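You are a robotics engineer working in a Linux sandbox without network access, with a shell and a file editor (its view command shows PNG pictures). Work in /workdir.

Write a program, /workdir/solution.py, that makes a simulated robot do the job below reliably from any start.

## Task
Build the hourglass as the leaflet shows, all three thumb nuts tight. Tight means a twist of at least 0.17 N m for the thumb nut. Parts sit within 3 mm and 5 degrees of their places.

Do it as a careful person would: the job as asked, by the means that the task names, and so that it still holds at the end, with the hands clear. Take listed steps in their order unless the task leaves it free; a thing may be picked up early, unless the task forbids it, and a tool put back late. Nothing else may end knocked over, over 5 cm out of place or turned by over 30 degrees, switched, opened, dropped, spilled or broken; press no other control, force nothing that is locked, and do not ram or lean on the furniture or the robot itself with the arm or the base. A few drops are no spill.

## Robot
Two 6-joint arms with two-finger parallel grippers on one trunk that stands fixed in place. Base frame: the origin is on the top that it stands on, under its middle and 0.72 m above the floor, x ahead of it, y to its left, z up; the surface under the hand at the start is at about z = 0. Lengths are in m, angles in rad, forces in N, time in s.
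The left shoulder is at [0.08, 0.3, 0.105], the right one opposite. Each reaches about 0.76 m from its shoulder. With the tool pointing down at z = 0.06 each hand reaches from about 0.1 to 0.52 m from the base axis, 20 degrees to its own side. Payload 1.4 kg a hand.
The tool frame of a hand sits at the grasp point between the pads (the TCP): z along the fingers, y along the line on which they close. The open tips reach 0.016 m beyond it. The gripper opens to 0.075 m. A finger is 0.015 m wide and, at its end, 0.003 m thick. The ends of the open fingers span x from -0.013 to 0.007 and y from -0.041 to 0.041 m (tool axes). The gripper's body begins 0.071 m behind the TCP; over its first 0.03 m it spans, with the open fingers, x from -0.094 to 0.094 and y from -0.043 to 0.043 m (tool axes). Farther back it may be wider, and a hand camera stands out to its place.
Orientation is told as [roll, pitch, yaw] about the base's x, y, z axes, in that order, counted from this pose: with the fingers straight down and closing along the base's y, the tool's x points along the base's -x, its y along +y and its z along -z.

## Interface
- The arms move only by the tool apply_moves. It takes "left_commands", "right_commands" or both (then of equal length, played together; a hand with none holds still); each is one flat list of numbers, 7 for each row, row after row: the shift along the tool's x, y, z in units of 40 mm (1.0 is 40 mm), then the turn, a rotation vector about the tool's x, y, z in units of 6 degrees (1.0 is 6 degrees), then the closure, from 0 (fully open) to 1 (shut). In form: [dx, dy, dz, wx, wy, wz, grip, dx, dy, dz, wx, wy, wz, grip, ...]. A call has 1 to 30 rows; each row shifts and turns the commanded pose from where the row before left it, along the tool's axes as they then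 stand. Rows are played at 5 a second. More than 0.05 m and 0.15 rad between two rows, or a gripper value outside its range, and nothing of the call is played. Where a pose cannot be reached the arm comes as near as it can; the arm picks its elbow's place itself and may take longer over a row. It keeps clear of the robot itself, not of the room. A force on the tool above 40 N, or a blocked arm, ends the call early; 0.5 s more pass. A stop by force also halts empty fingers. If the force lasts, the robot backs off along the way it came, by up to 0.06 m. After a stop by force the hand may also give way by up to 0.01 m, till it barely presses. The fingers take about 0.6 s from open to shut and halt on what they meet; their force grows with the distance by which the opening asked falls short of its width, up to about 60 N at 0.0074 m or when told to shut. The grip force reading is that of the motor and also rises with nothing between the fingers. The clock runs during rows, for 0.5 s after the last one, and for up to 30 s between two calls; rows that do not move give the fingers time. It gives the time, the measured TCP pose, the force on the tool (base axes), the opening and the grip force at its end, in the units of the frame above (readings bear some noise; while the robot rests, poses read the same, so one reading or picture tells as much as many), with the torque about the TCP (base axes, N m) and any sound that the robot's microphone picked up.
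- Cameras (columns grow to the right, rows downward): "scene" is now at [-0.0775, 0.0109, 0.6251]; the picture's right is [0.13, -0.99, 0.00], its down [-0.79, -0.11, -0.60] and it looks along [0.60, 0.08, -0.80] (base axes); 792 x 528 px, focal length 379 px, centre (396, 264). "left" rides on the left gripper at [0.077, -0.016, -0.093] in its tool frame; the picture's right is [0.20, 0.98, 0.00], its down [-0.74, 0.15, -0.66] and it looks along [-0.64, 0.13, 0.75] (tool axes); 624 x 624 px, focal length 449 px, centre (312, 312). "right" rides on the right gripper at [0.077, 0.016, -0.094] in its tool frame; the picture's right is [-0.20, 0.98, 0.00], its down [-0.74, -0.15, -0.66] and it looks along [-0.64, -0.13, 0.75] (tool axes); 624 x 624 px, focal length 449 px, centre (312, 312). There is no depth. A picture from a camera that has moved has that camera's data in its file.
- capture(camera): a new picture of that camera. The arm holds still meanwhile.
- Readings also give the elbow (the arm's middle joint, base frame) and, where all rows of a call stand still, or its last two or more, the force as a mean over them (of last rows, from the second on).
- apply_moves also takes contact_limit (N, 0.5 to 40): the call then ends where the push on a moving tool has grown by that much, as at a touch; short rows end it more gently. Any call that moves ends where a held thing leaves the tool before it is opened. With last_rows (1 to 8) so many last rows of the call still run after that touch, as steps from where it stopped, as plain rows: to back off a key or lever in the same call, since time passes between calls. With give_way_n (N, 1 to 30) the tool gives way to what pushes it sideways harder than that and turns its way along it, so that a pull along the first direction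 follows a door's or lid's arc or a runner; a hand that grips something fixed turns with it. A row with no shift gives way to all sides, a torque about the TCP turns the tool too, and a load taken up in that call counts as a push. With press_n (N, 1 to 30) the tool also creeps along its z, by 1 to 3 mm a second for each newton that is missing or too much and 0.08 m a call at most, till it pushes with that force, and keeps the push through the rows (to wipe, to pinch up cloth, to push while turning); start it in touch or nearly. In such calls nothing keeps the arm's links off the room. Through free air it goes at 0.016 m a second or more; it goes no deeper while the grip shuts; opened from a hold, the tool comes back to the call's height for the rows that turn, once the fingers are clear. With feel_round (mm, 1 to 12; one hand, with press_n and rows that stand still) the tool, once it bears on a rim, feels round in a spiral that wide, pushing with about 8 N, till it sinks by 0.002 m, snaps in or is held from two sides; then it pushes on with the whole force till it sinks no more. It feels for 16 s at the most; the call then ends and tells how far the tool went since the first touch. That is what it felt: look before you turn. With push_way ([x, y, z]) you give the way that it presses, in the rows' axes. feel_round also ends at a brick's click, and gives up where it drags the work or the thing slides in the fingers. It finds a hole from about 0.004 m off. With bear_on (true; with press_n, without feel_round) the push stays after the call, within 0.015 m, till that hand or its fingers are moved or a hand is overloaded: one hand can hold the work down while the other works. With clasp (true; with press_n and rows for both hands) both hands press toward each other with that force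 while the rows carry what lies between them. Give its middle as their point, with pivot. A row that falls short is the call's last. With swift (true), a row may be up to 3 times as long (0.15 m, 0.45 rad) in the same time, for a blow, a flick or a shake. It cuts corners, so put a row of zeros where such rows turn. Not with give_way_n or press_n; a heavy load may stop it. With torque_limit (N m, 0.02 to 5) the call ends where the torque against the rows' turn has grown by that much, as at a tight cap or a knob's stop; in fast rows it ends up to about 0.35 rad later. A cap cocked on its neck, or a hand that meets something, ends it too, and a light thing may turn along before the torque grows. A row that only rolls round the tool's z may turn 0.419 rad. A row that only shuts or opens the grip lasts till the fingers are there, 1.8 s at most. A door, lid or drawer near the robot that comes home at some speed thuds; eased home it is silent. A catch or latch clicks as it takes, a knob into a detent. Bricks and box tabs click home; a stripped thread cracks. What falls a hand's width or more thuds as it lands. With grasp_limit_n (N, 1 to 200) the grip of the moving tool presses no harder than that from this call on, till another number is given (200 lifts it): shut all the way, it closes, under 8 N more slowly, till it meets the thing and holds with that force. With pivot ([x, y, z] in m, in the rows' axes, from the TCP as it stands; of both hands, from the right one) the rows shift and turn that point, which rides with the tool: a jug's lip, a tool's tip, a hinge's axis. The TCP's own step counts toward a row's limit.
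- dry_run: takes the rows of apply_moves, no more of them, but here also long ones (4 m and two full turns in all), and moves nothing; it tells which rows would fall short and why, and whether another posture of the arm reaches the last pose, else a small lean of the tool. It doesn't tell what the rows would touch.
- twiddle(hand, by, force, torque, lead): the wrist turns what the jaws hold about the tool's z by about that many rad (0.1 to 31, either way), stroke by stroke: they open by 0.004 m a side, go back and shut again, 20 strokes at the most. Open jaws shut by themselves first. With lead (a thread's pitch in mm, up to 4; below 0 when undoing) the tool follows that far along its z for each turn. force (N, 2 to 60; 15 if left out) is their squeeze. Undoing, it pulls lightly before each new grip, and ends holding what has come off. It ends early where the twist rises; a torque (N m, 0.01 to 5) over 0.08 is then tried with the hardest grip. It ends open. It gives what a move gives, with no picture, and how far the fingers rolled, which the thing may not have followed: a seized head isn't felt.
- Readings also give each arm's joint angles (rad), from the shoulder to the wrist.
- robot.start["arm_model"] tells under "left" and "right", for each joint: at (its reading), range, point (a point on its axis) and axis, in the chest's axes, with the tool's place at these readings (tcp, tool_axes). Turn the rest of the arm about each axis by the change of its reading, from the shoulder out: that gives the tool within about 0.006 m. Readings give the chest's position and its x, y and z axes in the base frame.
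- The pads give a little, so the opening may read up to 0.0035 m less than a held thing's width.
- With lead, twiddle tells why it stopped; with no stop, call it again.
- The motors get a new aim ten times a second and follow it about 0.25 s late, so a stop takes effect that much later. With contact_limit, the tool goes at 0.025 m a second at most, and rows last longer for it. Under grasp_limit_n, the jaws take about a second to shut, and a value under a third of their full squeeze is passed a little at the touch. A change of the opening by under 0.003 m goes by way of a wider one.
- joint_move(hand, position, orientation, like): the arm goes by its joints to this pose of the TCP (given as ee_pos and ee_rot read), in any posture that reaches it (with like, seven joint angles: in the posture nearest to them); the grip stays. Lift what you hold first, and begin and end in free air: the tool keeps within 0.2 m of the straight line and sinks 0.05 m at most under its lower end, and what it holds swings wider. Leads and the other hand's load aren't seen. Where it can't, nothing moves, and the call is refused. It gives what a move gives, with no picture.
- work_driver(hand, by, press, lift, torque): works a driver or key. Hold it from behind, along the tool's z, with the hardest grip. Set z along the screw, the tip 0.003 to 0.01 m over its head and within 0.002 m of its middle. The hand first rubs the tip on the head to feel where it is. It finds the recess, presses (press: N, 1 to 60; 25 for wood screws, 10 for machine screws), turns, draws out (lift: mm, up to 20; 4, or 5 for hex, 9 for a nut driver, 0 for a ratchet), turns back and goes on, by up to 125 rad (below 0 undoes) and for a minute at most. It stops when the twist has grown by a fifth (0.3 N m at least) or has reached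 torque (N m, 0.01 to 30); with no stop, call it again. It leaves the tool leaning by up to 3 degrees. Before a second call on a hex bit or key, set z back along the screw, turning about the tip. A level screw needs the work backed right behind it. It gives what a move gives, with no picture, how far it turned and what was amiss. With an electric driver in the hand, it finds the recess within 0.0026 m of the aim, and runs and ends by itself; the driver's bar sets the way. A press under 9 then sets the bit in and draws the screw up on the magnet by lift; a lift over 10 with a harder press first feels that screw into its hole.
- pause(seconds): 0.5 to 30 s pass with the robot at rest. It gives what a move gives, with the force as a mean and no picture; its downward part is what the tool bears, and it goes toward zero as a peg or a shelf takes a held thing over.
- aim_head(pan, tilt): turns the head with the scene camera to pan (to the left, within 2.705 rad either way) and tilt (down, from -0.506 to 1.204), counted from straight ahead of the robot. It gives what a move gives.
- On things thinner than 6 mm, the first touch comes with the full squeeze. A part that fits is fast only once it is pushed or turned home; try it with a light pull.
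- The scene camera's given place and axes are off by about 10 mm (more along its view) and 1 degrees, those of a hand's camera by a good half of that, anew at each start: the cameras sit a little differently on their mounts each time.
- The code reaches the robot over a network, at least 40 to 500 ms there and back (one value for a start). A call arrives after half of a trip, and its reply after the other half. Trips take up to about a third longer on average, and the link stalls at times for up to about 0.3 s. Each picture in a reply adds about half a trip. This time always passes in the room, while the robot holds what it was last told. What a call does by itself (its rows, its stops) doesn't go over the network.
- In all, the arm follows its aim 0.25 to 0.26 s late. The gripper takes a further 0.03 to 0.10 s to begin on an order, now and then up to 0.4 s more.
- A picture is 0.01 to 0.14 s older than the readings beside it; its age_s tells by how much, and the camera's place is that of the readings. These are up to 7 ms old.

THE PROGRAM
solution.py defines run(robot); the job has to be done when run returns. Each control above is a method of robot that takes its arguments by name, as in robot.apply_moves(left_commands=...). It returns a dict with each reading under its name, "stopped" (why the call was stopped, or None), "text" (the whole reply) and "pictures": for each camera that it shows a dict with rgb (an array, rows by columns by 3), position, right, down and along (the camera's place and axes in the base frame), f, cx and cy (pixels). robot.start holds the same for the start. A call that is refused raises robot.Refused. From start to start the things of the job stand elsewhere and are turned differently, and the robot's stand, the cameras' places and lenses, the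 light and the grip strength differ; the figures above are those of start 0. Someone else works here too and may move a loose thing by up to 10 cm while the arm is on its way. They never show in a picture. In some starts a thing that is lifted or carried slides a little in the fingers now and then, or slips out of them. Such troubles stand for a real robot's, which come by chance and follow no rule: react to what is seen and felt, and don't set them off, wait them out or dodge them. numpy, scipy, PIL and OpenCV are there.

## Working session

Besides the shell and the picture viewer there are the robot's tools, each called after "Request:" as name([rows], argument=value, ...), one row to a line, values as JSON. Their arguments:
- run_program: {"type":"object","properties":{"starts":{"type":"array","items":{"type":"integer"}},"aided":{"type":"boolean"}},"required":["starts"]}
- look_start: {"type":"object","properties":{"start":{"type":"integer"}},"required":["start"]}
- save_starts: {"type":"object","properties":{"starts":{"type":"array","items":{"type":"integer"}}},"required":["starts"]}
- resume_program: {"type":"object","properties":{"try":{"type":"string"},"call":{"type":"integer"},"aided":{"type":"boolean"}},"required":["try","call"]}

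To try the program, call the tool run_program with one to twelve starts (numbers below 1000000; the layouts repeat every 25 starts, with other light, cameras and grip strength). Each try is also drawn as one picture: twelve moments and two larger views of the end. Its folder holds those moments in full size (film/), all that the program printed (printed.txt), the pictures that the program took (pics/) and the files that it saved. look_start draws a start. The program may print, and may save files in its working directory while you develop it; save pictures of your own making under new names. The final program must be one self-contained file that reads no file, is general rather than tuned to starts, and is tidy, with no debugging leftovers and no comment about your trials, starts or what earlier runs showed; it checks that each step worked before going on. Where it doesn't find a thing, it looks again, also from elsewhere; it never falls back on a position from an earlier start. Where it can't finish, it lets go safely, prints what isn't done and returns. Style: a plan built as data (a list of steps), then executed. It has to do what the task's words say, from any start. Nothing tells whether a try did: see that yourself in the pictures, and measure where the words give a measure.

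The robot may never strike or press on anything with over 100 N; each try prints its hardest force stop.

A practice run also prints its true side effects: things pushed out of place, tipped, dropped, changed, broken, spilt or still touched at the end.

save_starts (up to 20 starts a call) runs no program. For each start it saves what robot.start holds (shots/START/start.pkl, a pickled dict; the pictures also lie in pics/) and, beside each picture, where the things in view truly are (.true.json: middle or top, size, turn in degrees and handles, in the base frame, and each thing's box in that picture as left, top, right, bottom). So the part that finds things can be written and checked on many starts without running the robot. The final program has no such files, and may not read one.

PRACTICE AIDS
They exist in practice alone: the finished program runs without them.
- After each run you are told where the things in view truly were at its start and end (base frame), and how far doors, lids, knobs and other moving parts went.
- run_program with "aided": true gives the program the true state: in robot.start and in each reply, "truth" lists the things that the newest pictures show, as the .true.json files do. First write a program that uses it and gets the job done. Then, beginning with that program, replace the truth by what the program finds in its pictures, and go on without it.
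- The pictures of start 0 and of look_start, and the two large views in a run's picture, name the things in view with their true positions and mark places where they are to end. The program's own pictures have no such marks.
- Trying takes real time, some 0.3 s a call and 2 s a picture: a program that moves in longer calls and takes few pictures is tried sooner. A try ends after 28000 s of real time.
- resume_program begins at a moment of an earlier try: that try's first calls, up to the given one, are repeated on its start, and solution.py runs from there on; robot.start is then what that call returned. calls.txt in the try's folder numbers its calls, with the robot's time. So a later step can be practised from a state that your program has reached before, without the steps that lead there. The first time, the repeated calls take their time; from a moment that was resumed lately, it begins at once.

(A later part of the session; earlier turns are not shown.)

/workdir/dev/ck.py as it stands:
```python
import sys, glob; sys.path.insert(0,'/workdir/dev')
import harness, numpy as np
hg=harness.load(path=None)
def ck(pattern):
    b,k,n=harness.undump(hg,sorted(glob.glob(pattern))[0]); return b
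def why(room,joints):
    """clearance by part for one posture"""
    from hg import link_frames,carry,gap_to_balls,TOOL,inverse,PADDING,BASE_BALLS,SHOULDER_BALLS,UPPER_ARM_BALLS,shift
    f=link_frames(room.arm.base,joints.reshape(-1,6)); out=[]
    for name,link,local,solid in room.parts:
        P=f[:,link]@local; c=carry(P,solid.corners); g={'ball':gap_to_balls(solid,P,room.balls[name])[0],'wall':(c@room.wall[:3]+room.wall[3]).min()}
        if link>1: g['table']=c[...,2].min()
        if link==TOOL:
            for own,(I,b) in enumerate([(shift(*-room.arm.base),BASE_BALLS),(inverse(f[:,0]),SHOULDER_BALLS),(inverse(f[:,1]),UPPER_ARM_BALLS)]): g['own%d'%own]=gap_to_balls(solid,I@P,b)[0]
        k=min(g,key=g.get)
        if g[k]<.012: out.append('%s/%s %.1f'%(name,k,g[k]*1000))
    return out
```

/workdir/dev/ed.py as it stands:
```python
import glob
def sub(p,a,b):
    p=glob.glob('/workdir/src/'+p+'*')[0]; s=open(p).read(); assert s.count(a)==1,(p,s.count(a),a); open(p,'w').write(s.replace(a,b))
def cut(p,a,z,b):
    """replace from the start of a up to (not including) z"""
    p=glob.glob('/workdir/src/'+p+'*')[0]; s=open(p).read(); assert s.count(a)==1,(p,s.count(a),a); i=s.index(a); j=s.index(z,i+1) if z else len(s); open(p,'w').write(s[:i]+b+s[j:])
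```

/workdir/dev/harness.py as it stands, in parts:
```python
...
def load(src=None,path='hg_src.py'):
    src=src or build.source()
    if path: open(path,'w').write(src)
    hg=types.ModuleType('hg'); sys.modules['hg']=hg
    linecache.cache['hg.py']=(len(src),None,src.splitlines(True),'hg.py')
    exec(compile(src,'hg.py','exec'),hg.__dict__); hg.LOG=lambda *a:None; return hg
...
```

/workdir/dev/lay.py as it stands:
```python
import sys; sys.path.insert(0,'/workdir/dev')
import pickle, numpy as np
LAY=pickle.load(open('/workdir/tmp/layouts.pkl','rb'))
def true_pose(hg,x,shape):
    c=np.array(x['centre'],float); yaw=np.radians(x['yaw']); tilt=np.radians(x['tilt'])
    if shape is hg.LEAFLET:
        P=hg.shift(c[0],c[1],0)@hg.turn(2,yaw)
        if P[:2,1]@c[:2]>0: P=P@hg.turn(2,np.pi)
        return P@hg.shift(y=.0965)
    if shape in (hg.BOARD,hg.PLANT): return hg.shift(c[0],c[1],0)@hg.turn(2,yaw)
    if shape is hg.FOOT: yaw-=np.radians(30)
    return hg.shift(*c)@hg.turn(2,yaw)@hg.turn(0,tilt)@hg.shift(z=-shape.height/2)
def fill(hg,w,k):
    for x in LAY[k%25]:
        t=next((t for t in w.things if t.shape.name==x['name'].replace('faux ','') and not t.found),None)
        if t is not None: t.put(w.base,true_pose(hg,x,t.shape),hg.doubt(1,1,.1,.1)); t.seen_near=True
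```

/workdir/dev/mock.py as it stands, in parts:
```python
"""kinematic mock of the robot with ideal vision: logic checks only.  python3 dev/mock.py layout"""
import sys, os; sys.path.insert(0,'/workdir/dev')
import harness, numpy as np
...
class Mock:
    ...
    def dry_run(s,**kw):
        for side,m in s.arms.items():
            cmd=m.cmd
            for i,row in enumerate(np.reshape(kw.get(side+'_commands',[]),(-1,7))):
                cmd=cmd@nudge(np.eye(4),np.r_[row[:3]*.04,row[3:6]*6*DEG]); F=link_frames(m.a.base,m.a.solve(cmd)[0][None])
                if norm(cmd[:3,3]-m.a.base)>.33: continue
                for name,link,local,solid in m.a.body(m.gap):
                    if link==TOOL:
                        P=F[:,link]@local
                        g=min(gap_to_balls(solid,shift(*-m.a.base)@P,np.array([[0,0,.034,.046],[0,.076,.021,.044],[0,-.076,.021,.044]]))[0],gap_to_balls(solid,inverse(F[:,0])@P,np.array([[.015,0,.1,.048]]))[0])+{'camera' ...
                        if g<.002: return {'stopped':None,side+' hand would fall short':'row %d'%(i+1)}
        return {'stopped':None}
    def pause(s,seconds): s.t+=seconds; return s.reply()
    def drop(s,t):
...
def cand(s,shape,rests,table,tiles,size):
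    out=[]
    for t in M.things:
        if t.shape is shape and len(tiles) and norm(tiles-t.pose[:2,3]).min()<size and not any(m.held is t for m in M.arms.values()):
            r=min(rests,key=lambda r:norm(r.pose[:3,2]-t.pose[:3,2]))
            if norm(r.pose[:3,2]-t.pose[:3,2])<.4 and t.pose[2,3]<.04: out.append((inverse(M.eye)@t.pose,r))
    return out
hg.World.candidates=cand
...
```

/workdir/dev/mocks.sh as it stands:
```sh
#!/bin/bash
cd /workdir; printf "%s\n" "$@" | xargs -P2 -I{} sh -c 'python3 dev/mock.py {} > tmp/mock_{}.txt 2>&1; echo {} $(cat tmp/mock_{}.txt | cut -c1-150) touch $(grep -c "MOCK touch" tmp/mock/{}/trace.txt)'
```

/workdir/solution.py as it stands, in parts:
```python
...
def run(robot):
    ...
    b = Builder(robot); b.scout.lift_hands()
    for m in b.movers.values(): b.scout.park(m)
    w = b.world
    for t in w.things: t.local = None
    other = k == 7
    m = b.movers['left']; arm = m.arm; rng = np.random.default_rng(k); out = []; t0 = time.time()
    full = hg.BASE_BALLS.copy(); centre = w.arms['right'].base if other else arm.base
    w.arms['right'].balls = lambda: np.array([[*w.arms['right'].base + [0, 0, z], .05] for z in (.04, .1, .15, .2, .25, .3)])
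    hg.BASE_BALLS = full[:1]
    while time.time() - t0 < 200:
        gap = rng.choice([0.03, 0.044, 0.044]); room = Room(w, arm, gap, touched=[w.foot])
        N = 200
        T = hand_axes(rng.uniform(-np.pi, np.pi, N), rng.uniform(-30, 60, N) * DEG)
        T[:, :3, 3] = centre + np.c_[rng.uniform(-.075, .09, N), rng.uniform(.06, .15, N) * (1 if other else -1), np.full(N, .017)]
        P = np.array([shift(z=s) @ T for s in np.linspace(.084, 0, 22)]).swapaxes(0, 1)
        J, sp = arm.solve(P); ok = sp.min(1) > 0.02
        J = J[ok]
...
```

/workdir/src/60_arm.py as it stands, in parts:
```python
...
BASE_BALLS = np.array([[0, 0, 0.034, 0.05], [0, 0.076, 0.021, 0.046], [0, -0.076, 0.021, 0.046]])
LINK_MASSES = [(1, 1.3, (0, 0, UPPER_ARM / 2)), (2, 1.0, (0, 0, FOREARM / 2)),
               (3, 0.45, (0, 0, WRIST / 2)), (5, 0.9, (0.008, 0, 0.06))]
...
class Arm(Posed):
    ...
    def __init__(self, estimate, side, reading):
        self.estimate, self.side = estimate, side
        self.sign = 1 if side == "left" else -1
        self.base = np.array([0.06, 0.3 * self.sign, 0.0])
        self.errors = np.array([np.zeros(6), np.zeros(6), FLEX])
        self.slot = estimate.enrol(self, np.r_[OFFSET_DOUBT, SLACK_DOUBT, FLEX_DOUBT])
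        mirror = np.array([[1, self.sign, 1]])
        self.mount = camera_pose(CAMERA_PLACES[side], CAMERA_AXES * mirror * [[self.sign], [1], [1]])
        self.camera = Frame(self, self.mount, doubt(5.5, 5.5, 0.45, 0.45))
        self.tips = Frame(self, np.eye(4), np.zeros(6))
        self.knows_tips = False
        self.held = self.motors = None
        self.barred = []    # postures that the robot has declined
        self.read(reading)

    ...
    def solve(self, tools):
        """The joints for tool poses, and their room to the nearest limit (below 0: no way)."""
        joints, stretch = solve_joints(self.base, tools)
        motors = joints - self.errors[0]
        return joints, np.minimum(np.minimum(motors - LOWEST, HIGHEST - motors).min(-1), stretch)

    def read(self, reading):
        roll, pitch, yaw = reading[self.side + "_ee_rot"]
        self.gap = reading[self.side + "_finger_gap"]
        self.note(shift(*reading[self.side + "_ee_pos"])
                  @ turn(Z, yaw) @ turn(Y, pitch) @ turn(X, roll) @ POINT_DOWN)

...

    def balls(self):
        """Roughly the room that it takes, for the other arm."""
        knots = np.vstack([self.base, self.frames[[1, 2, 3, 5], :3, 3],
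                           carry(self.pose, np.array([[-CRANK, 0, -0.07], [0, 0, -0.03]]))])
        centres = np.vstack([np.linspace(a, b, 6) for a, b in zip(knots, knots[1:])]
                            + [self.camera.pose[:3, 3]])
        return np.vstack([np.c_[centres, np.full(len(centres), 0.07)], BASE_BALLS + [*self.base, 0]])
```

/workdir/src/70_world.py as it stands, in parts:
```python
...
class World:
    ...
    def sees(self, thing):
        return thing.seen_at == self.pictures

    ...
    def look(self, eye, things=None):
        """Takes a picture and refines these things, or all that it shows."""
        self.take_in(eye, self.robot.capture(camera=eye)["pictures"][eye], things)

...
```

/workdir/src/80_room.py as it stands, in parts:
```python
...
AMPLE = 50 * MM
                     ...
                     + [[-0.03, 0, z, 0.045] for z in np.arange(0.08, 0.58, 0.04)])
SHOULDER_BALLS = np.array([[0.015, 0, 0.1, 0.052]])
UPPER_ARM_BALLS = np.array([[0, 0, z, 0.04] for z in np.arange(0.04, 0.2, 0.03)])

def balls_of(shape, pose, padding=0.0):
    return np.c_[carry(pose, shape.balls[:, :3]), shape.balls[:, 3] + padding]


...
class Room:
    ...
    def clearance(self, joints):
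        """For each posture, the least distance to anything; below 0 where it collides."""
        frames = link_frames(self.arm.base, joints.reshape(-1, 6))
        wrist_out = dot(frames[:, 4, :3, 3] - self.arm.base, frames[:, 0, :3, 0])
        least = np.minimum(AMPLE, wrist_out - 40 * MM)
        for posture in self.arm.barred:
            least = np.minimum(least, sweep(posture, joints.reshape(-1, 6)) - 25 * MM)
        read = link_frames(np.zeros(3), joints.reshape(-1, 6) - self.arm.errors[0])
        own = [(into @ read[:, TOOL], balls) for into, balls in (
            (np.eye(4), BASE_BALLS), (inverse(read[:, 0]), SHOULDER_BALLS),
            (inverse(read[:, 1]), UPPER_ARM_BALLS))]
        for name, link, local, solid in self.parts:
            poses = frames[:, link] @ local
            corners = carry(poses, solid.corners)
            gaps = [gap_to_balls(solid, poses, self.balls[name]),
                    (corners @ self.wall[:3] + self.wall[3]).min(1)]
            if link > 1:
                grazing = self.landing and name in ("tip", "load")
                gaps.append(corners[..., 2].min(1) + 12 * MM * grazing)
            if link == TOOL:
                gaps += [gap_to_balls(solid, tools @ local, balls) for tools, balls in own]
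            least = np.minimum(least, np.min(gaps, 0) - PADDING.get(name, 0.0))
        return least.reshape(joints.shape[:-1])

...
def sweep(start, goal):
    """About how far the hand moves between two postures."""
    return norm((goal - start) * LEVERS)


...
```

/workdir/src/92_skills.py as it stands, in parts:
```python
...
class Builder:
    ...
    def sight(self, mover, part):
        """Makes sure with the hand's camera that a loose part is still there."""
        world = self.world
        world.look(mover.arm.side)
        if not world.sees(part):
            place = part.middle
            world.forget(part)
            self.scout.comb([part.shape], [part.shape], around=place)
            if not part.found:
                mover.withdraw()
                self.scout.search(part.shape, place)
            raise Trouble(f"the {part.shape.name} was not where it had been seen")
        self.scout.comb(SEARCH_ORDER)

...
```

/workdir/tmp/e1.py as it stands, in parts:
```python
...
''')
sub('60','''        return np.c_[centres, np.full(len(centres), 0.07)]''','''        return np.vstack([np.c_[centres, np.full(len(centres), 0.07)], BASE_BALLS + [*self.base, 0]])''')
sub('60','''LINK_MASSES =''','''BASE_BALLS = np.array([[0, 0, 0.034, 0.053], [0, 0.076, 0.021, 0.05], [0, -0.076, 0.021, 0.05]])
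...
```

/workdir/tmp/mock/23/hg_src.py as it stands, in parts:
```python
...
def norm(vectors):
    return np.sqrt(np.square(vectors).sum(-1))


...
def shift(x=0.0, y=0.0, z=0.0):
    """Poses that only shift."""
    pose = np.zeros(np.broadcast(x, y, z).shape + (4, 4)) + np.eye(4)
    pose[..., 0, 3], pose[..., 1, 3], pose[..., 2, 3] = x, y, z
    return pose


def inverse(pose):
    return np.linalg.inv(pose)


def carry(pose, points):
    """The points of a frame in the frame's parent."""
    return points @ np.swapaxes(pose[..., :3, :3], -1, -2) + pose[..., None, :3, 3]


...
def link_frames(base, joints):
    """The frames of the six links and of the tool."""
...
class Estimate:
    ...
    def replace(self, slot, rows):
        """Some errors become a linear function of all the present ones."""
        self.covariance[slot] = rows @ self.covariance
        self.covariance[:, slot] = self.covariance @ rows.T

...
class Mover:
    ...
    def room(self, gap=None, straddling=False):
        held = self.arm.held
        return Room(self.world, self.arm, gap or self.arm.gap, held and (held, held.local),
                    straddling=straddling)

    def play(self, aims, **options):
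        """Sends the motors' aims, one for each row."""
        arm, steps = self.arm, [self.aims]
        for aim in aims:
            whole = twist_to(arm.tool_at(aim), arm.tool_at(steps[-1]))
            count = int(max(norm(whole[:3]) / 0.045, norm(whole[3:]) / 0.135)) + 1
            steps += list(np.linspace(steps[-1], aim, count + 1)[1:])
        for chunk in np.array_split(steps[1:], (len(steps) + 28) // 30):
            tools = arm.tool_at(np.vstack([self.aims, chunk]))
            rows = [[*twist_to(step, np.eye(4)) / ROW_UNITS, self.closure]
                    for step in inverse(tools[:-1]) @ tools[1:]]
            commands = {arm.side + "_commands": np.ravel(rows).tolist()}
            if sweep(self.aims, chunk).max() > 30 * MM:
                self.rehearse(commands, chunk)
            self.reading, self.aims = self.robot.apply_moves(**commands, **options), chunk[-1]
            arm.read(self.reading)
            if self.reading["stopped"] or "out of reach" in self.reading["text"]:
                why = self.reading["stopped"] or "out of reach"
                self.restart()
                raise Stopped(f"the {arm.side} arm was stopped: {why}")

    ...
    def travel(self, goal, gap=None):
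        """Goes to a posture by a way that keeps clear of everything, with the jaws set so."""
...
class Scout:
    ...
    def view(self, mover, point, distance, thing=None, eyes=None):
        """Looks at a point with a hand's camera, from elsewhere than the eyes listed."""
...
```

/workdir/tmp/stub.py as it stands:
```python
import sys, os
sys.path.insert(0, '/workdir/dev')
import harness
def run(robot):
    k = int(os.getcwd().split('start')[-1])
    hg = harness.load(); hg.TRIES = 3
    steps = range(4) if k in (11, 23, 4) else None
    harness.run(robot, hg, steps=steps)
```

```bash
cd /workdir; python3 - <<'E'
import sys; sys.path.insert(0,'/workdir/dev')
from ed import *
cut('80','SHOULDER_BALLS =','\n\ndef balls_of','')
cut('80','''        read = link_frames(np.zeros(3)''','''        for name, link, local, solid in self.parts:''','')
cut('80','''            if link == TOOL:
''','''            least = np.minimum(least, np.min(gaps''','')
sub('80','''        least = np.minimum(AMPLE, wrist_out - 40 * MM)
''','''        least = np.minimum(self.arm.guard_gaps(joints.reshape(-1, 6) - self.arm.errors[0]),
                           np.minimum(AMPLE, wrist_out - 40 * MM))
''')
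cut('60','BASE_BALLS = ','LINK_MASSES','''BASES = {"left": np.array([0.06, 0.3, 0.0]), "right": np.array([0.06, -0.3, 0.0])}
# The robot keeps its hand, as if open, out of boxes about its base and links: centre, half sizes.
GUARD_BOXES = np.array([[(0, 0, 0), (36, 103, 53)], [(8, 0, 91), (44, 33, 29)],
                        [(2, 0, 136), (37, 18, 161)]]) * MM
HAND_SECTIONS = np.array([(15, -9, 6, 43), (-14, -29, 7, 44), (-59, -96, 5, 63), (-91, -92, -3, 58)])
GUARDED_HAND = np.array([(x, side * y, z) for ends in zip(HAND_SECTIONS, HAND_SECTIONS[1:])
                         for z, least, most, y in np.linspace(*ends, 3)
                         for x in np.linspace(least, most, 3) for side in (-1, 0, 1)]) * MM
''')
sub('60','''np.array([0.06, 0.3 * self.sign, 0.0])''','BASES[side]')
sub('60','''    def balls(self):''','''    def guard_gaps(self, motors):
        """For each posture, how far the hand is from where the robot doesn't let it go."""
        frames = link_frames(self.base, motors)
        points = np.vstack([GUARDED_HAND, carry(self.mount, CAMERA_BODY.corners)])
        zones = [(shift(*base), GUARD_BOXES[0]) for base in BASES.values()]
        zones += [(frames[:, link], GUARD_BOXES[link + 1]) for link in (0, 1)]
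        gaps = np.ones(len(motors))
        for frame, (centre, halves) in zones:
            tools = shift(*-centre) @ inverse(frame) @ frames[:, TOOL]
            near = norm(np.maximum(abs(tools[:, :3, 3]) - halves, 0)) < 0.2
            beyond = abs(carry(tools[near], points)) - halves
            distances = norm(np.maximum(beyond, 0)) + np.minimum(beyond.max(-1), 0)
            gaps[near] = np.minimum(gaps[near], distances.min(1))
        return gaps - 5 * MM

    def balls(self):''')
sub('60','''        return np.vstack([np.c_[centres, np.full(len(centres), 0.07)], BASE_BALLS + [*self.base, 0]])''','''        return np.c_[centres, np.full(len(centres), 0.07)]''')
sub('82','''            if sweep(self.aims, chunk).max() > 30 * MM:''','''            if sweep(self.aims, chunk).max() > 30 * MM or arm.guard_gaps(chunk).min() < 10 * MM:''')
s=open('dev/mock.py').read()
i=s.index("; F=link_frames(m.a.base,m.a.solve(cmd)"); j=s.index("        return {'stopped':None}\n")
s=s[:i]+"\n                if m.a.guard_gaps(m.a.solve(cmd)[0][None])[0]<-.001: return {'stopped':None,side+' hand would fall short':'row %d'%(i+1)}\n"+s[j:]
open('dev/mock.py','w').write(s)
s=open('dev/ck.py').read()
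s=s.replace(",BASE_BALLS,SHOULDER_BALLS,UPPER_ARM_BALLS","")
i=s.index("        if link==TOOL:"); j=s.index("        k=min(g")
s=s[:i]+s[j:]
s=s.replace("    return out","    g=room.arm.guard_gaps(joints.reshape(-1,6)-room.arm.errors[0])[0]\n    if g<.012: out.append('guard %.1f'%(g*1000))\n    return out")
open('dev/ck.py','w').write(s)
E
sed -n 1,12p src/80_room.py; cp tmp/stub.py solution.py; (dev/mocks.sh 12 6 13 0 1 22 24 21 2 4 14 3 5 9 10 15 16 18 19 > tmp/m2.txt 2>&1 &); sleep 560; cat tmp/m2.txt
```

```text
# -------------------------------------------------------------------- room

AMPLE = 50 * MM
PADDING = {"link": 6 * MM, "palm": 0.0, "camera": 5 * MM, "finger": 0.0, "tip": 0.0}
HEAD_POLE = np.array([[0, 0, 0.02, 0.055], [-0.04, 0, 0.62, 0.08]]
                     + [[-0.03, 0, z, 0.045] for z in np.arange(0.08, 0.58, 0.04)])


def balls_of(shape, pose, padding=0.0):
    return np.c_[carry(pose, shape.balls[:, :3]), shape.balls[:, 3] + padding]


6 Stopped: a cork ring is nowhere to be seen. Not done: put the other cork ring on the bulb; put a collar on rod 1; put a collar on rod 2; put a collar step 4 calls 370 t 597 cpu 87 retries 3 touch 0
12 The hourglass is built. step 17 calls 1259 t 2086 cpu 251 retries 0 touch 0
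13 The hourglass is built. step 17 calls 1067 t 1736 cpu 194 retries 0 touch 0
0 Stopped: a walnut column is nowhere to be seen. Not done: put a column on rod 3; put the marble top on; screw a thumb nut onto rod 1; screw a thumb nu step 10 calls 572 t 893 cpu 121 retries 3 touch 0
1 The hourglass is built. step 17 calls 1079 t 1834 cpu 197 retries 0 touch 0
```

```bash
cd /workdir; cat src/40_vision.py src/50_estimate.py
```

```text
# ------------------------------------------------------------------ vision
# In this section poses and twists are in the camera's frame.

TILE = 0.08
SURE = 0.78   # a share of the outline on edges that leaves no doubt
SCATTER = np.random.default_rng(0).standard_normal((2400, 6)).clip(-2.8, 2.8)
SCATTER[0] = 0
OPPONENTS = np.float32([[1, 0, -1], [-0.5, 1, -0.5], [1 / 3, 1 / 3, 1 / 3]])
EDGE_CHANNELS = np.float32([[0.7], [1.5], [1.0]]) * OPPONENTS


def blur(image, sigma):
    return cv2.GaussianBlur(image, (0, 0), sigma)


class Picture:
    """A picture, with maps of where it has edges and where it has a tint."""

    def __init__(self, shot):
        self.rgb = blur(shot["rgb"].astype(np.float32), 0.7)
        self.size = np.array(self.rgb.shape[1::-1])
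        self.focal = shot["f"]
        self.centre = np.array([shot["cx"], shot["cy"]]) - 0.5
        self.tone = cv2.transform(np.log(self.rgb + 8), OPPONENTS)
        self.table_tone = np.zeros(3)
        self.maps = {}

    def project(self, points):
        return self.centre + self.focal * points[..., :2] / np.maximum(points[..., 2:], 0.01)

    def shows(self, points, border=4):
        pixels = self.project(points)
        inside = (pixels > border) & (pixels < self.size - 1 - border)
        return inside.all(-1) & (points[..., 2] > 0.03)

    def grain(self, level):
        """Edge directions, as doubled angles so that a jumble averages to nothing."""
        if ("grain", level) not in self.maps:
            if level == 1:
                channels = cv2.transform(np.log(self.rgb + 25), EDGE_CHANNELS)
                dx, dy = (cv2.Sobel(channels, -1, i, 1 - i, scale=1 / 8) for i in (1, 0))
                xx, yy, xy = (cv2.transform(a * b, np.ones((1, 3)))
                              for a, b in ((dx, dx), (dy, dy), (dx, dy)))
                field = np.dstack([xx - yy, 2 * xy]) / (xx + yy + 0.022 ** 2)[..., None]
                field = blur(field, 0.7)
            else:
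                field = blur(self.grain(1), 0.8 * level) * np.float32(0.55 + 0.4 * level)
            self.maps["grain", level] = field
        return self.maps["grain", level]

    def tint(self, name):
        if name not in self.maps:
            mean, spread = TINTS[name]
            off = (self.tone - np.float32(self.table_tone + mean)) / np.float32(spread)
            self.maps[name] = np.exp(-0.5 * cv2.transform(off * off, np.ones((1, 3))))
        return self.maps[name]

    def lookup(self, image, x, y, z):
        """A map's values where these points appear."""
        scale, centre = np.float32(self.focal) / np.maximum(z, 0.01), np.float32(self.centre)
        return cv2.remap(image, x * scale + centre[0], y * scale + centre[1], cv2.INTER_NEAREST)

    def nearest_edges(self, pixels, normals, reach):
        """How far along each normal the best edge lies, and how strong it is."""
        steps = np.arange(-reach - 1.5, reach + 1.51, 0.5)
        spots = (pixels[:, None] + steps[:, None] * normals[:, None]).astype(np.float32)
        colours = cv2.remap(self.rgb, spots[..., 0], spots[..., 1], cv2.INTER_LINEAR,
                            borderMode=cv2.BORDER_REPLICATE) @ EDGE_CHANNELS.T
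        slope = norm(colours[:, 3:] - colours[:, :-3]) / 1.5
        before, peak, after = slope[:, :-2], slope[:, 1:-1], slope[:, 2:]
        where = steps[2:-3] + 0.25
        strength = np.minimum(peak / (colours[:, 2:-3, 2] + 25) / 0.08, 1)
        strength = strength * ((peak > before) & (peak >= after) & (strength > 0.15))
        best = (np.arange(len(pixels)),
                (strength * np.exp(-0.8 * (where / reach) ** 2)).argmax(1))
        bend = np.minimum(before[best] - 2 * peak[best] + after[best], -1e-6)
        between = np.clip(0.25 * (before[best] - after[best]) / bend, -0.25, 0.25)
        return where[best[1]] + between, strength[best]


@dataclass
class Sighting:
    """A shape fitted to a picture."""
    pose: np.ndarray
    shown: float = 0.0        # share of the outline that the camera could see
    support: float = 0.0      # share of that which lies on edges
    tint: float = 0.0         # how well the colour fits
    points: int = 0           # how many points of the outline were fitted
    information: np.ndarray = None
    pull: np.ndarray = None

    def convincing(self, shape, strictly=False):
        least_tint = -1 if shape in (FOOT, TOP, BULB) else 0.1
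        support = self.support + 0.2 * self.tint * (shape is PLANT)
        if strictly:
            return self.shown > 0.45 and self.tint > least_tint and support > 0.55
        enough = self.shown > 0.25 or self.points >= 14 and support > SURE
        return enough and self.tint > least_tint and support > 0.5

    def softened(self, sigmas):
        """Its pose, information and pull, allowing for errors that the picture can't show."""
        soften = np.linalg.inv(np.eye(6) + self.information * sigmas ** 2)
        return self.pose, soften @ self.information, soften @ self.pull

    def surprise(self, pose, covariance):
        """The squared number of deviations by which it differs from the expected pose."""
        values, vectors = np.linalg.eigh(self.information)
        root = (vectors * np.sqrt(np.maximum(values, 0))).T
        misfit = root @ twist_to(self.pose, pose)
        return misfit @ np.linalg.solve(np.eye(6) + root @ covariance @ root.T, misfit)


class Matcher:
    """Fits one shape to one picture, leaving out what the screens hide."""

    def __init__(self, picture, shape, screens=()):
        self.picture, self.shape, self.screens = picture, shape, screens

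    def visible(self, points):
        shown = self.picture.shows(points)
        if not shown.any():
            return shown
        rays = unit(points)
        middle = unit(rays[shown].mean(0))
        cone = np.arccos(min(1, (rays[shown] @ middle).min()))
        for solid, into, centre, margin in self.screens:
            width = np.arcsin(min(1, (solid.radius + margin) / norm(centre)))
            if width > 1.5 or np.arccos(min(1, unit(centre) @ middle)) < cone + width:
                ends = carry(into, points - (2.5 * MM + 1.5 * margin) * rays)
                shown &= ~solid.crosses(into[:3, 3], ends, margin)
        return shown

    def outline(self, pose):
        """The visible outline: points, normals across it, border marks, visible share."""
        points, across, border = self.shape.outline(inverse(pose)[:3, 3])
        points, across = carry(pose, points), across @ pose[:3, :3].T
        shown = self.visible(points)
        return points[shown], across[shown], border[shown], shown.sum() / max(len(shown), 1)

    def sensitivity(self, pose, points, across):
        """Pixels that each outline point moves along its normal for a twist."""
        scale = self.picture.focal / (points[:, 2] * norm(across[:, :2]))
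        return scale[:, None] * np.c_[across, cross(points - pose[:3, 3], across)]

    def agreement(self, pose, moves, level):
        """For each move of the shape, how well the edges and how well the colours agree."""
        points, across, border, _ = self.outline(pose)
        if len(points) < 6:
            return np.zeros((2, len(moves)))
        rows = np.float32(moves[:, :3]).transpose(1, 0, 2).reshape(-1, 4)

        def read(image, spots):
            moved = rows @ np.float32([*spots.T, np.ones(len(spots))])
            return self.picture.lookup(image, *moved.reshape(3, len(moves), -1))

        some = slice(None, None, 1 + len(points) // 70)
        doubled = 2 * heading(across[some])
        directions = np.float32([np.cos(doubled), np.sin(doubled)]).T.ravel()
        grain = read(self.picture.grain(level), points[some]).reshape(len(moves), -1)
        edges = grain @ directions / len(doubled)

        patches = carry(pose, self.shape.patches(inverse(pose)[:3, 3]))
        patches = patches[self.visible(patches)]
        if len(patches) < 3 or not border.any():
            return edges, np.zeros(len(moves))
        tint = self.picture.tint(self.shape.tint)
        halo = (points + across * 4 * points[:, 2:] / self.picture.focal)[border]
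        return edges, (read(tint, patches).mean(1)
                       - 0.5 * read(tint, halo[::1 + len(halo) // 20]).mean(1))

    def search(self, pose, covariance):
        """A few twists, of those that the covariance allows, that agree best; coarse to fine."""
        points, across, _, _ = self.outline(pose)
        values, vectors = np.linalg.eigh(covariance)
        root = vectors * np.sqrt(np.maximum(values, 0))
        _, spread, axes = np.linalg.svd(self.sensitivity(pose, points, across) @ root,
                                        full_matrices=False)
        spread, root = spread / np.sqrt(len(points)) + 1e-9, root @ axes.T
        if spread[0] < 0.7:
            return np.zeros((1, 6))
        level = next((n for n in (1, 2, 4) if np.maximum(1, 3 * spread / n).prod() < 2400), 8)
        count = int(np.clip(4 * np.maximum(1, 3 * spread / level).prod(), 200, 2400))
        tries = 1.2 * SCATTER[:count] * (spread > 0.4)
        for level in (n for n in (8, 4, 2, 1, 1) if n <= level):
            edges, tint = self.agreement(pose, nudge(pose, tries @ root.T) @ inverse(pose), level)
            order = np.argsort(0.008 * dot(tries, tries) - edges - 0.5 * tint)
            kept = tries[order[:1]]
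            for other in tries[order[1:60]]:
                if len(kept) < 8 and norm((kept - other) * spread).min() > level:
                    kept = np.vstack([kept, other])
            jitter = SCATTER[:600 // len(kept)] * np.minimum(0.7, 0.6 * level / spread)
            tries = (kept[:, None] + jitter * (spread > 0.4)).reshape(-1, 6)
        return kept[:4] @ root.T

    def fit(self, pose, covariance):
        """Finds the shape near the pose."""
        best = Sighting(pose)
        for twist in self.search(pose, covariance) if len(self.outline(pose)[0]) >= 8 else ():
            best = max(best, self.refine(pose, covariance, twist), key=lambda s: s.support)
            if best.support > SURE:
                break
        return best

    def refine(self, pose, covariance, twist):
        """Draws the outline onto the nearest edges."""
        swell, reach = 0.0, 4.0
        for _ in range(14):
            fitted = nudge(pose, twist)
            points, across, border, shown = self.outline(fitted)
            if len(points) < 8:
                return Sighting(pose)
            normals = unit(across[:, :2])
            pixels = self.picture.project(points) + swell * border[:, None] * normals
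            offsets, strength = self.picture.nearest_edges(pixels, normals, reach)
            spacing = self.shape.spacing * self.picture.focal / points[:, 2]
            weights = (strength * np.minimum(1, spacing / 4) / 0.6 ** 2
                       / (1 + (offsets / (0.4 * reach)) ** 2) ** 2)
            weights *= min(1, 130 / (weights.sum() + 1e-9))
            # Blur makes outlines look a little fatter or thinner: one more unknown.
            rows = np.c_[self.sensitivity(fitted, points, across), border]
            normal, pull = rows.T @ (weights[:, None] * rows), rows.T @ (weights * offsets)
            stiffness, swelling = normal[6, 6] + 0.25 ** -2, pull[6] - swell * 0.25 ** -2
            information = normal[:6, :6] - np.outer(normal[6, :6], normal[6, :6]) / stiffness
            pull = pull[:6] - normal[6, :6] * swelling / stiffness
            step = np.linalg.solve(np.eye(6) + covariance @ information, covariance @ pull - twist)
            twist, swell = twist + step, swell + (swelling - normal[6, :6] @ step) / stiffness
            if abs(rows[:, :6] @ step).max() < 0.15 * reach:
                if reach < 2:
                    break
                reach -= 1.25
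        edges, tint = self.agreement(fitted, np.eye(4)[None], 1)
        close = np.minimum(1, 2.5 * strength) * (abs(offsets) < 0.9)
        return Sighting(fitted, shown, (close.mean() + edges[0]) / 2, tint[0], len(points),
                        information, pull)

    def scan(self, table, rests, tiles, size, level):
        """Slides resting poses over tiles of the table; gives (score, pose, rest), best first."""
        found = []
        tint = self.picture.tint(self.shape.tint)
        reach = size / 2 + self.shape.radius
        block = np.array(list(itertools.product((-reach, reach), (-reach, reach), (0, 0.05))))
        for tile in tiles:
            corners = carry(table, block + [*tile, 0])
            pixels = self.picture.project(corners).clip(0, self.picture.size).astype(int)
            (left, top), (right, bottom) = pixels.min(0), pixels.max(0)
            if size >= TILE and (tint[top:bottom, left:right] > 0.4).sum() < 12:
                continue
            count = int(size * self.picture.focal / max(corners[:, 2].mean(), 0.2) / level) + 2
            grid = np.array(list(itertools.product(np.linspace(-size, size, count) / 2, repeat=2)))
            moves = shift(*table[:3, :2] @ grid.T)
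            for rest in rests:
                pose = table @ shift(*tile) @ rest.pose
                scores = sum(self.agreement(pose, moves, level))
                for _ in range(2):
                    best = scores.argmax()
                    found.append((scores[best], moves[best] @ pose, rest))
                    scores[norm(grid - grid[best]) < 0.02] = -1
        return sorted(found, key=lambda entry: -entry[0])
# ---------------------------------------------------------------- estimate

class Estimate:
    """The joint covariance of small errors in all that is estimated."""

    def __init__(self):
        self.covariance = np.zeros((0, 0))
        self.members = []

    def enrol(self, member, sigmas):
        slot = slice(len(self.covariance), len(self.covariance) + len(sigmas))
        self.covariance = np.pad(self.covariance, (0, len(sigmas)))
        self.members.append(member)
        self.loosen(slot, sigmas)
        return slot

    def loosen(self, slot, sigmas, keep=1.0):
        """Adds doubt (deviations, or a matrix of them) after scaling what there was by keep."""
        root = np.diag(sigmas) if np.ndim(sigmas) == 1 else sigmas
        keep = np.broadcast_to(keep, len(root))
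        self.covariance[slot] *= keep[:, None]
        self.covariance[:, slot] *= keep
        self.covariance[slot, slot] += root @ root.T

    def replace(self, slot, rows):
        """Some errors become a linear function of all the present ones."""
        self.covariance[slot] = rows @ self.covariance
        self.covariance[:, slot] = self.covariance @ rows.T

    def fuse(self, misfit, information, pull=0.0):
        """Takes in a measurement; misfit() gives its Jacobian and residual."""
        total = np.zeros(len(self.covariance))
        for _ in range(3):
            rows, residual = misfit()
            linked = self.covariance @ rows.T
            gain = linked @ np.linalg.inv(np.eye(len(rows)) + information @ rows @ linked)
            step = gain @ (information @ (residual + rows @ total) + pull) - total
            total += step
            for member in self.members:
                member.correct(step[member.slot])
            if abs(step).max() < 0.004:
                break
        self.covariance -= gain @ information @ linked.T
        self.covariance = (self.covariance + self.covariance.T) / 2


class Scalar:
    """One uncertain number."""

    def __init__(self, estimate, sigma):
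        self.value, self.sigma = 0.0, sigma
        self.estimate, self.slot = estimate, estimate.enrol(self, [sigma])

    def correct(self, step):
        self.value += step[0]

    def drift(self, keep):
        self.value *= keep
        self.estimate.loosen(self.slot, [self.sigma * np.sqrt(1 - keep ** 2)], keep)


class Posed:
    """Anything with a pose in the base frame."""

    def pose_in(self, other):
        return inverse(other.pose) @ self.pose


class Anchor(Posed):
    """A frame whose pose is taken as exact."""

    def __init__(self, estimate):
        self.estimate, self.pose = estimate, np.eye(4)

    def jacobian(self):
        return np.zeros((6, len(self.estimate.covariance)))


class Frame(Posed):
    """A frame with an uncertain pose on its parent."""

    def __init__(self, parent, local, sigmas):
        self.estimate, self.parent, self.local = parent.estimate, parent, local
        self.slot = self.estimate.enrol(self, sigmas)

    @property
    def pose(self):
        return self.parent.pose @ self.local

    def correct(self, step):
        if self.local is not None:
            self.local = nudge(self.local, step)

    def jacobian(self):
        """Its motion, as a twist about the base's origin, for each error."""
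        rows = self.parent.jacobian()
        rows[:, self.slot] += twist_about(-self.pose[:3, 3]) @ twist_axes(self.parent.pose)
        return rows

    def jacobian_in(self, other):
        """Its motion about its own origin as another frame sees it."""
        return (twist_axes(other.pose).T @ twist_about(self.pose[:3, 3])
                @ (self.jacobian() - other.jacobian()))

    def covariance_in(self, other):
        rows = self.jacobian_in(other)
        return rows @ self.estimate.covariance @ rows.T

    def attach(self, parent):
        """From now on it moves with this parent."""
        self.estimate.replace(self.slot, self.jacobian_in(parent))
        self.parent, self.local = parent, self.pose_in(parent)

    def put(self, parent, local, sigmas):
        """Starts afresh from this pose."""
        self.parent, self.local = parent, local
        self.estimate.loosen(self.slot, sigmas, keep=0.0)

    def loosen(self, sigmas):
        self.estimate.loosen(self.slot, sigmas)

    def measure(self, other, pose, information, pull=0.0):
        """Takes in that it has this pose in the other frame."""
        self.estimate.fuse(lambda: (self.jacobian_in(other), twist_to(pose, self.pose_in(other))),
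                           information, pull)


def doubt(across=0.0, up=0.0, tilt=0.0, spin=0.0):
    """Standard deviations of a twist, from mm and degrees."""
    return np.array([across * MM, across * MM, up * MM, tilt * DEG, tilt * DEG, spin * DEG])


class Thing(Frame):
    """A part or a piece of the surroundings; its local pose is None until it is found."""

    def __init__(self, base, shape):
        super().__init__(base, None, np.zeros(6))
        self.shape = shape
        # How much larger than its model it looks, as a share.
        self.oversize = Scalar(self.estimate, 0.16 * MM / max(shape.radius, shape.height / 4))
        self.misses = 0       # pictures in a row that should have shown it and did not
        self.missed_at = None   # where it stood before it was lost from sight
        self.sightings = 0
        self.seen_at = -1     # the number of the last picture that showed it
        self.seen_near = False
        self.fitted = False   # whether it is in its place in the hourglass

    @property
    def found(self):
        return self.local is not None and (not isinstance(self.parent, Thing) or self.parent.found)

    @property
    def middle(self):
        return (self.pose @ shift(z=self.shape.height / 2))[:3, 3]

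    def looks(self, camera):
        """The pose at which its model would look like it, and that pose's Jacobian."""
        pose, rows = self.pose_in(camera), self.jacobian_in(camera)
        ray = (pose @ shift(z=self.shape.height / 2))[:3, 3]
        pose[:3, 3] -= self.oversize.value * ray
        rows[:3, self.oversize.slot] -= ray[:, None]
        return pose, rows

    def measure_looks(self, camera, seen, information, pull):
        def misfit():
            pose, rows = self.looks(camera)
            return rows, twist_to(seen, pose)

        self.oversize.drift(0.98)
        self.estimate.fuse(misfit, information, pull)

    def turn_over(self):
        """Calls the other end of a symmetrical part its underside."""
        self.local = self.local @ shift(z=self.shape.height) @ POINT_DOWN
        self.loosen(doubt(2, 1, 1))

    def leeway(self):
        """How it may stir unseen, as a matrix of deviations in its parent's axes."""
        if isinstance(self.parent, Arm):
            in_the_pads = np.array([1.5 * MM, 0.3 * MM, 1.5 * MM, 0.7 * DEG, 2 * DEG, 0.7 * DEG])
            return twist_about(self.local[:3, 3] - PAD) * in_the_pads
        if isinstance(self.parent, Thing):
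            return np.diag(doubt(0.7, 1.0, 0.7, 0.5))
        return np.diag(doubt(1.5, 0.02, 0.02, 1.0))
```

```bash
cd /workdir; python3 - <<'E'
import sys; sys.path.insert(0,'/workdir/dev')
from ed import *
sub('92','''        world.look(mover.arm.side)
        if not world.sees(part):
            place = part.middle
''','''        world.look(mover.arm.side)
        if not world.sees(part) and not part.misses:
            back = mover.arm.joints
            self.scout.view(mover, part.middle, 0.25, part)
            mover.travel(back)
        if not world.sees(part):
            place = part.middle
''')
E
sleep 500; cat tmp/m2.txt | tail -n +6
```

```text
22 The hourglass is built. step 17 calls 1204 t 1891 cpu 215 retries 0 touch 0
24 The hourglass is built. step 17 calls 1110 t 1826 cpu 214 retries 0 touch 0
21 The hourglass is built. step 17 calls 1093 t 1704 cpu 209 retries 0 touch 0
2 The hourglass is built. step 17 calls 1215 t 2021 cpu 256 retries 0 touch 0
4 The hourglass is built. step 17 calls 1108 t 1723 cpu 223 retries 0 touch 0
```

```bash
cd /workdir; pkill -f mocks.sh; pkill xargs; pkill -f mock.py; cat tmp/m2.txt | tail -n +11; cat > solution.py <<'E'
import sys, os
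sys.path.insert(0, '/workdir/dev')
import harness
def run(robot):
    hg = harness.load(); hg.TRIES = 5
    harness.run(robot, hg)
E
cp solution.py tmp/stub.py; df -h /workdir | tail -1; du -sh runs
```

```text
/dev/vda        252G  4.2G   77G   6% /
2.4G	runs
```

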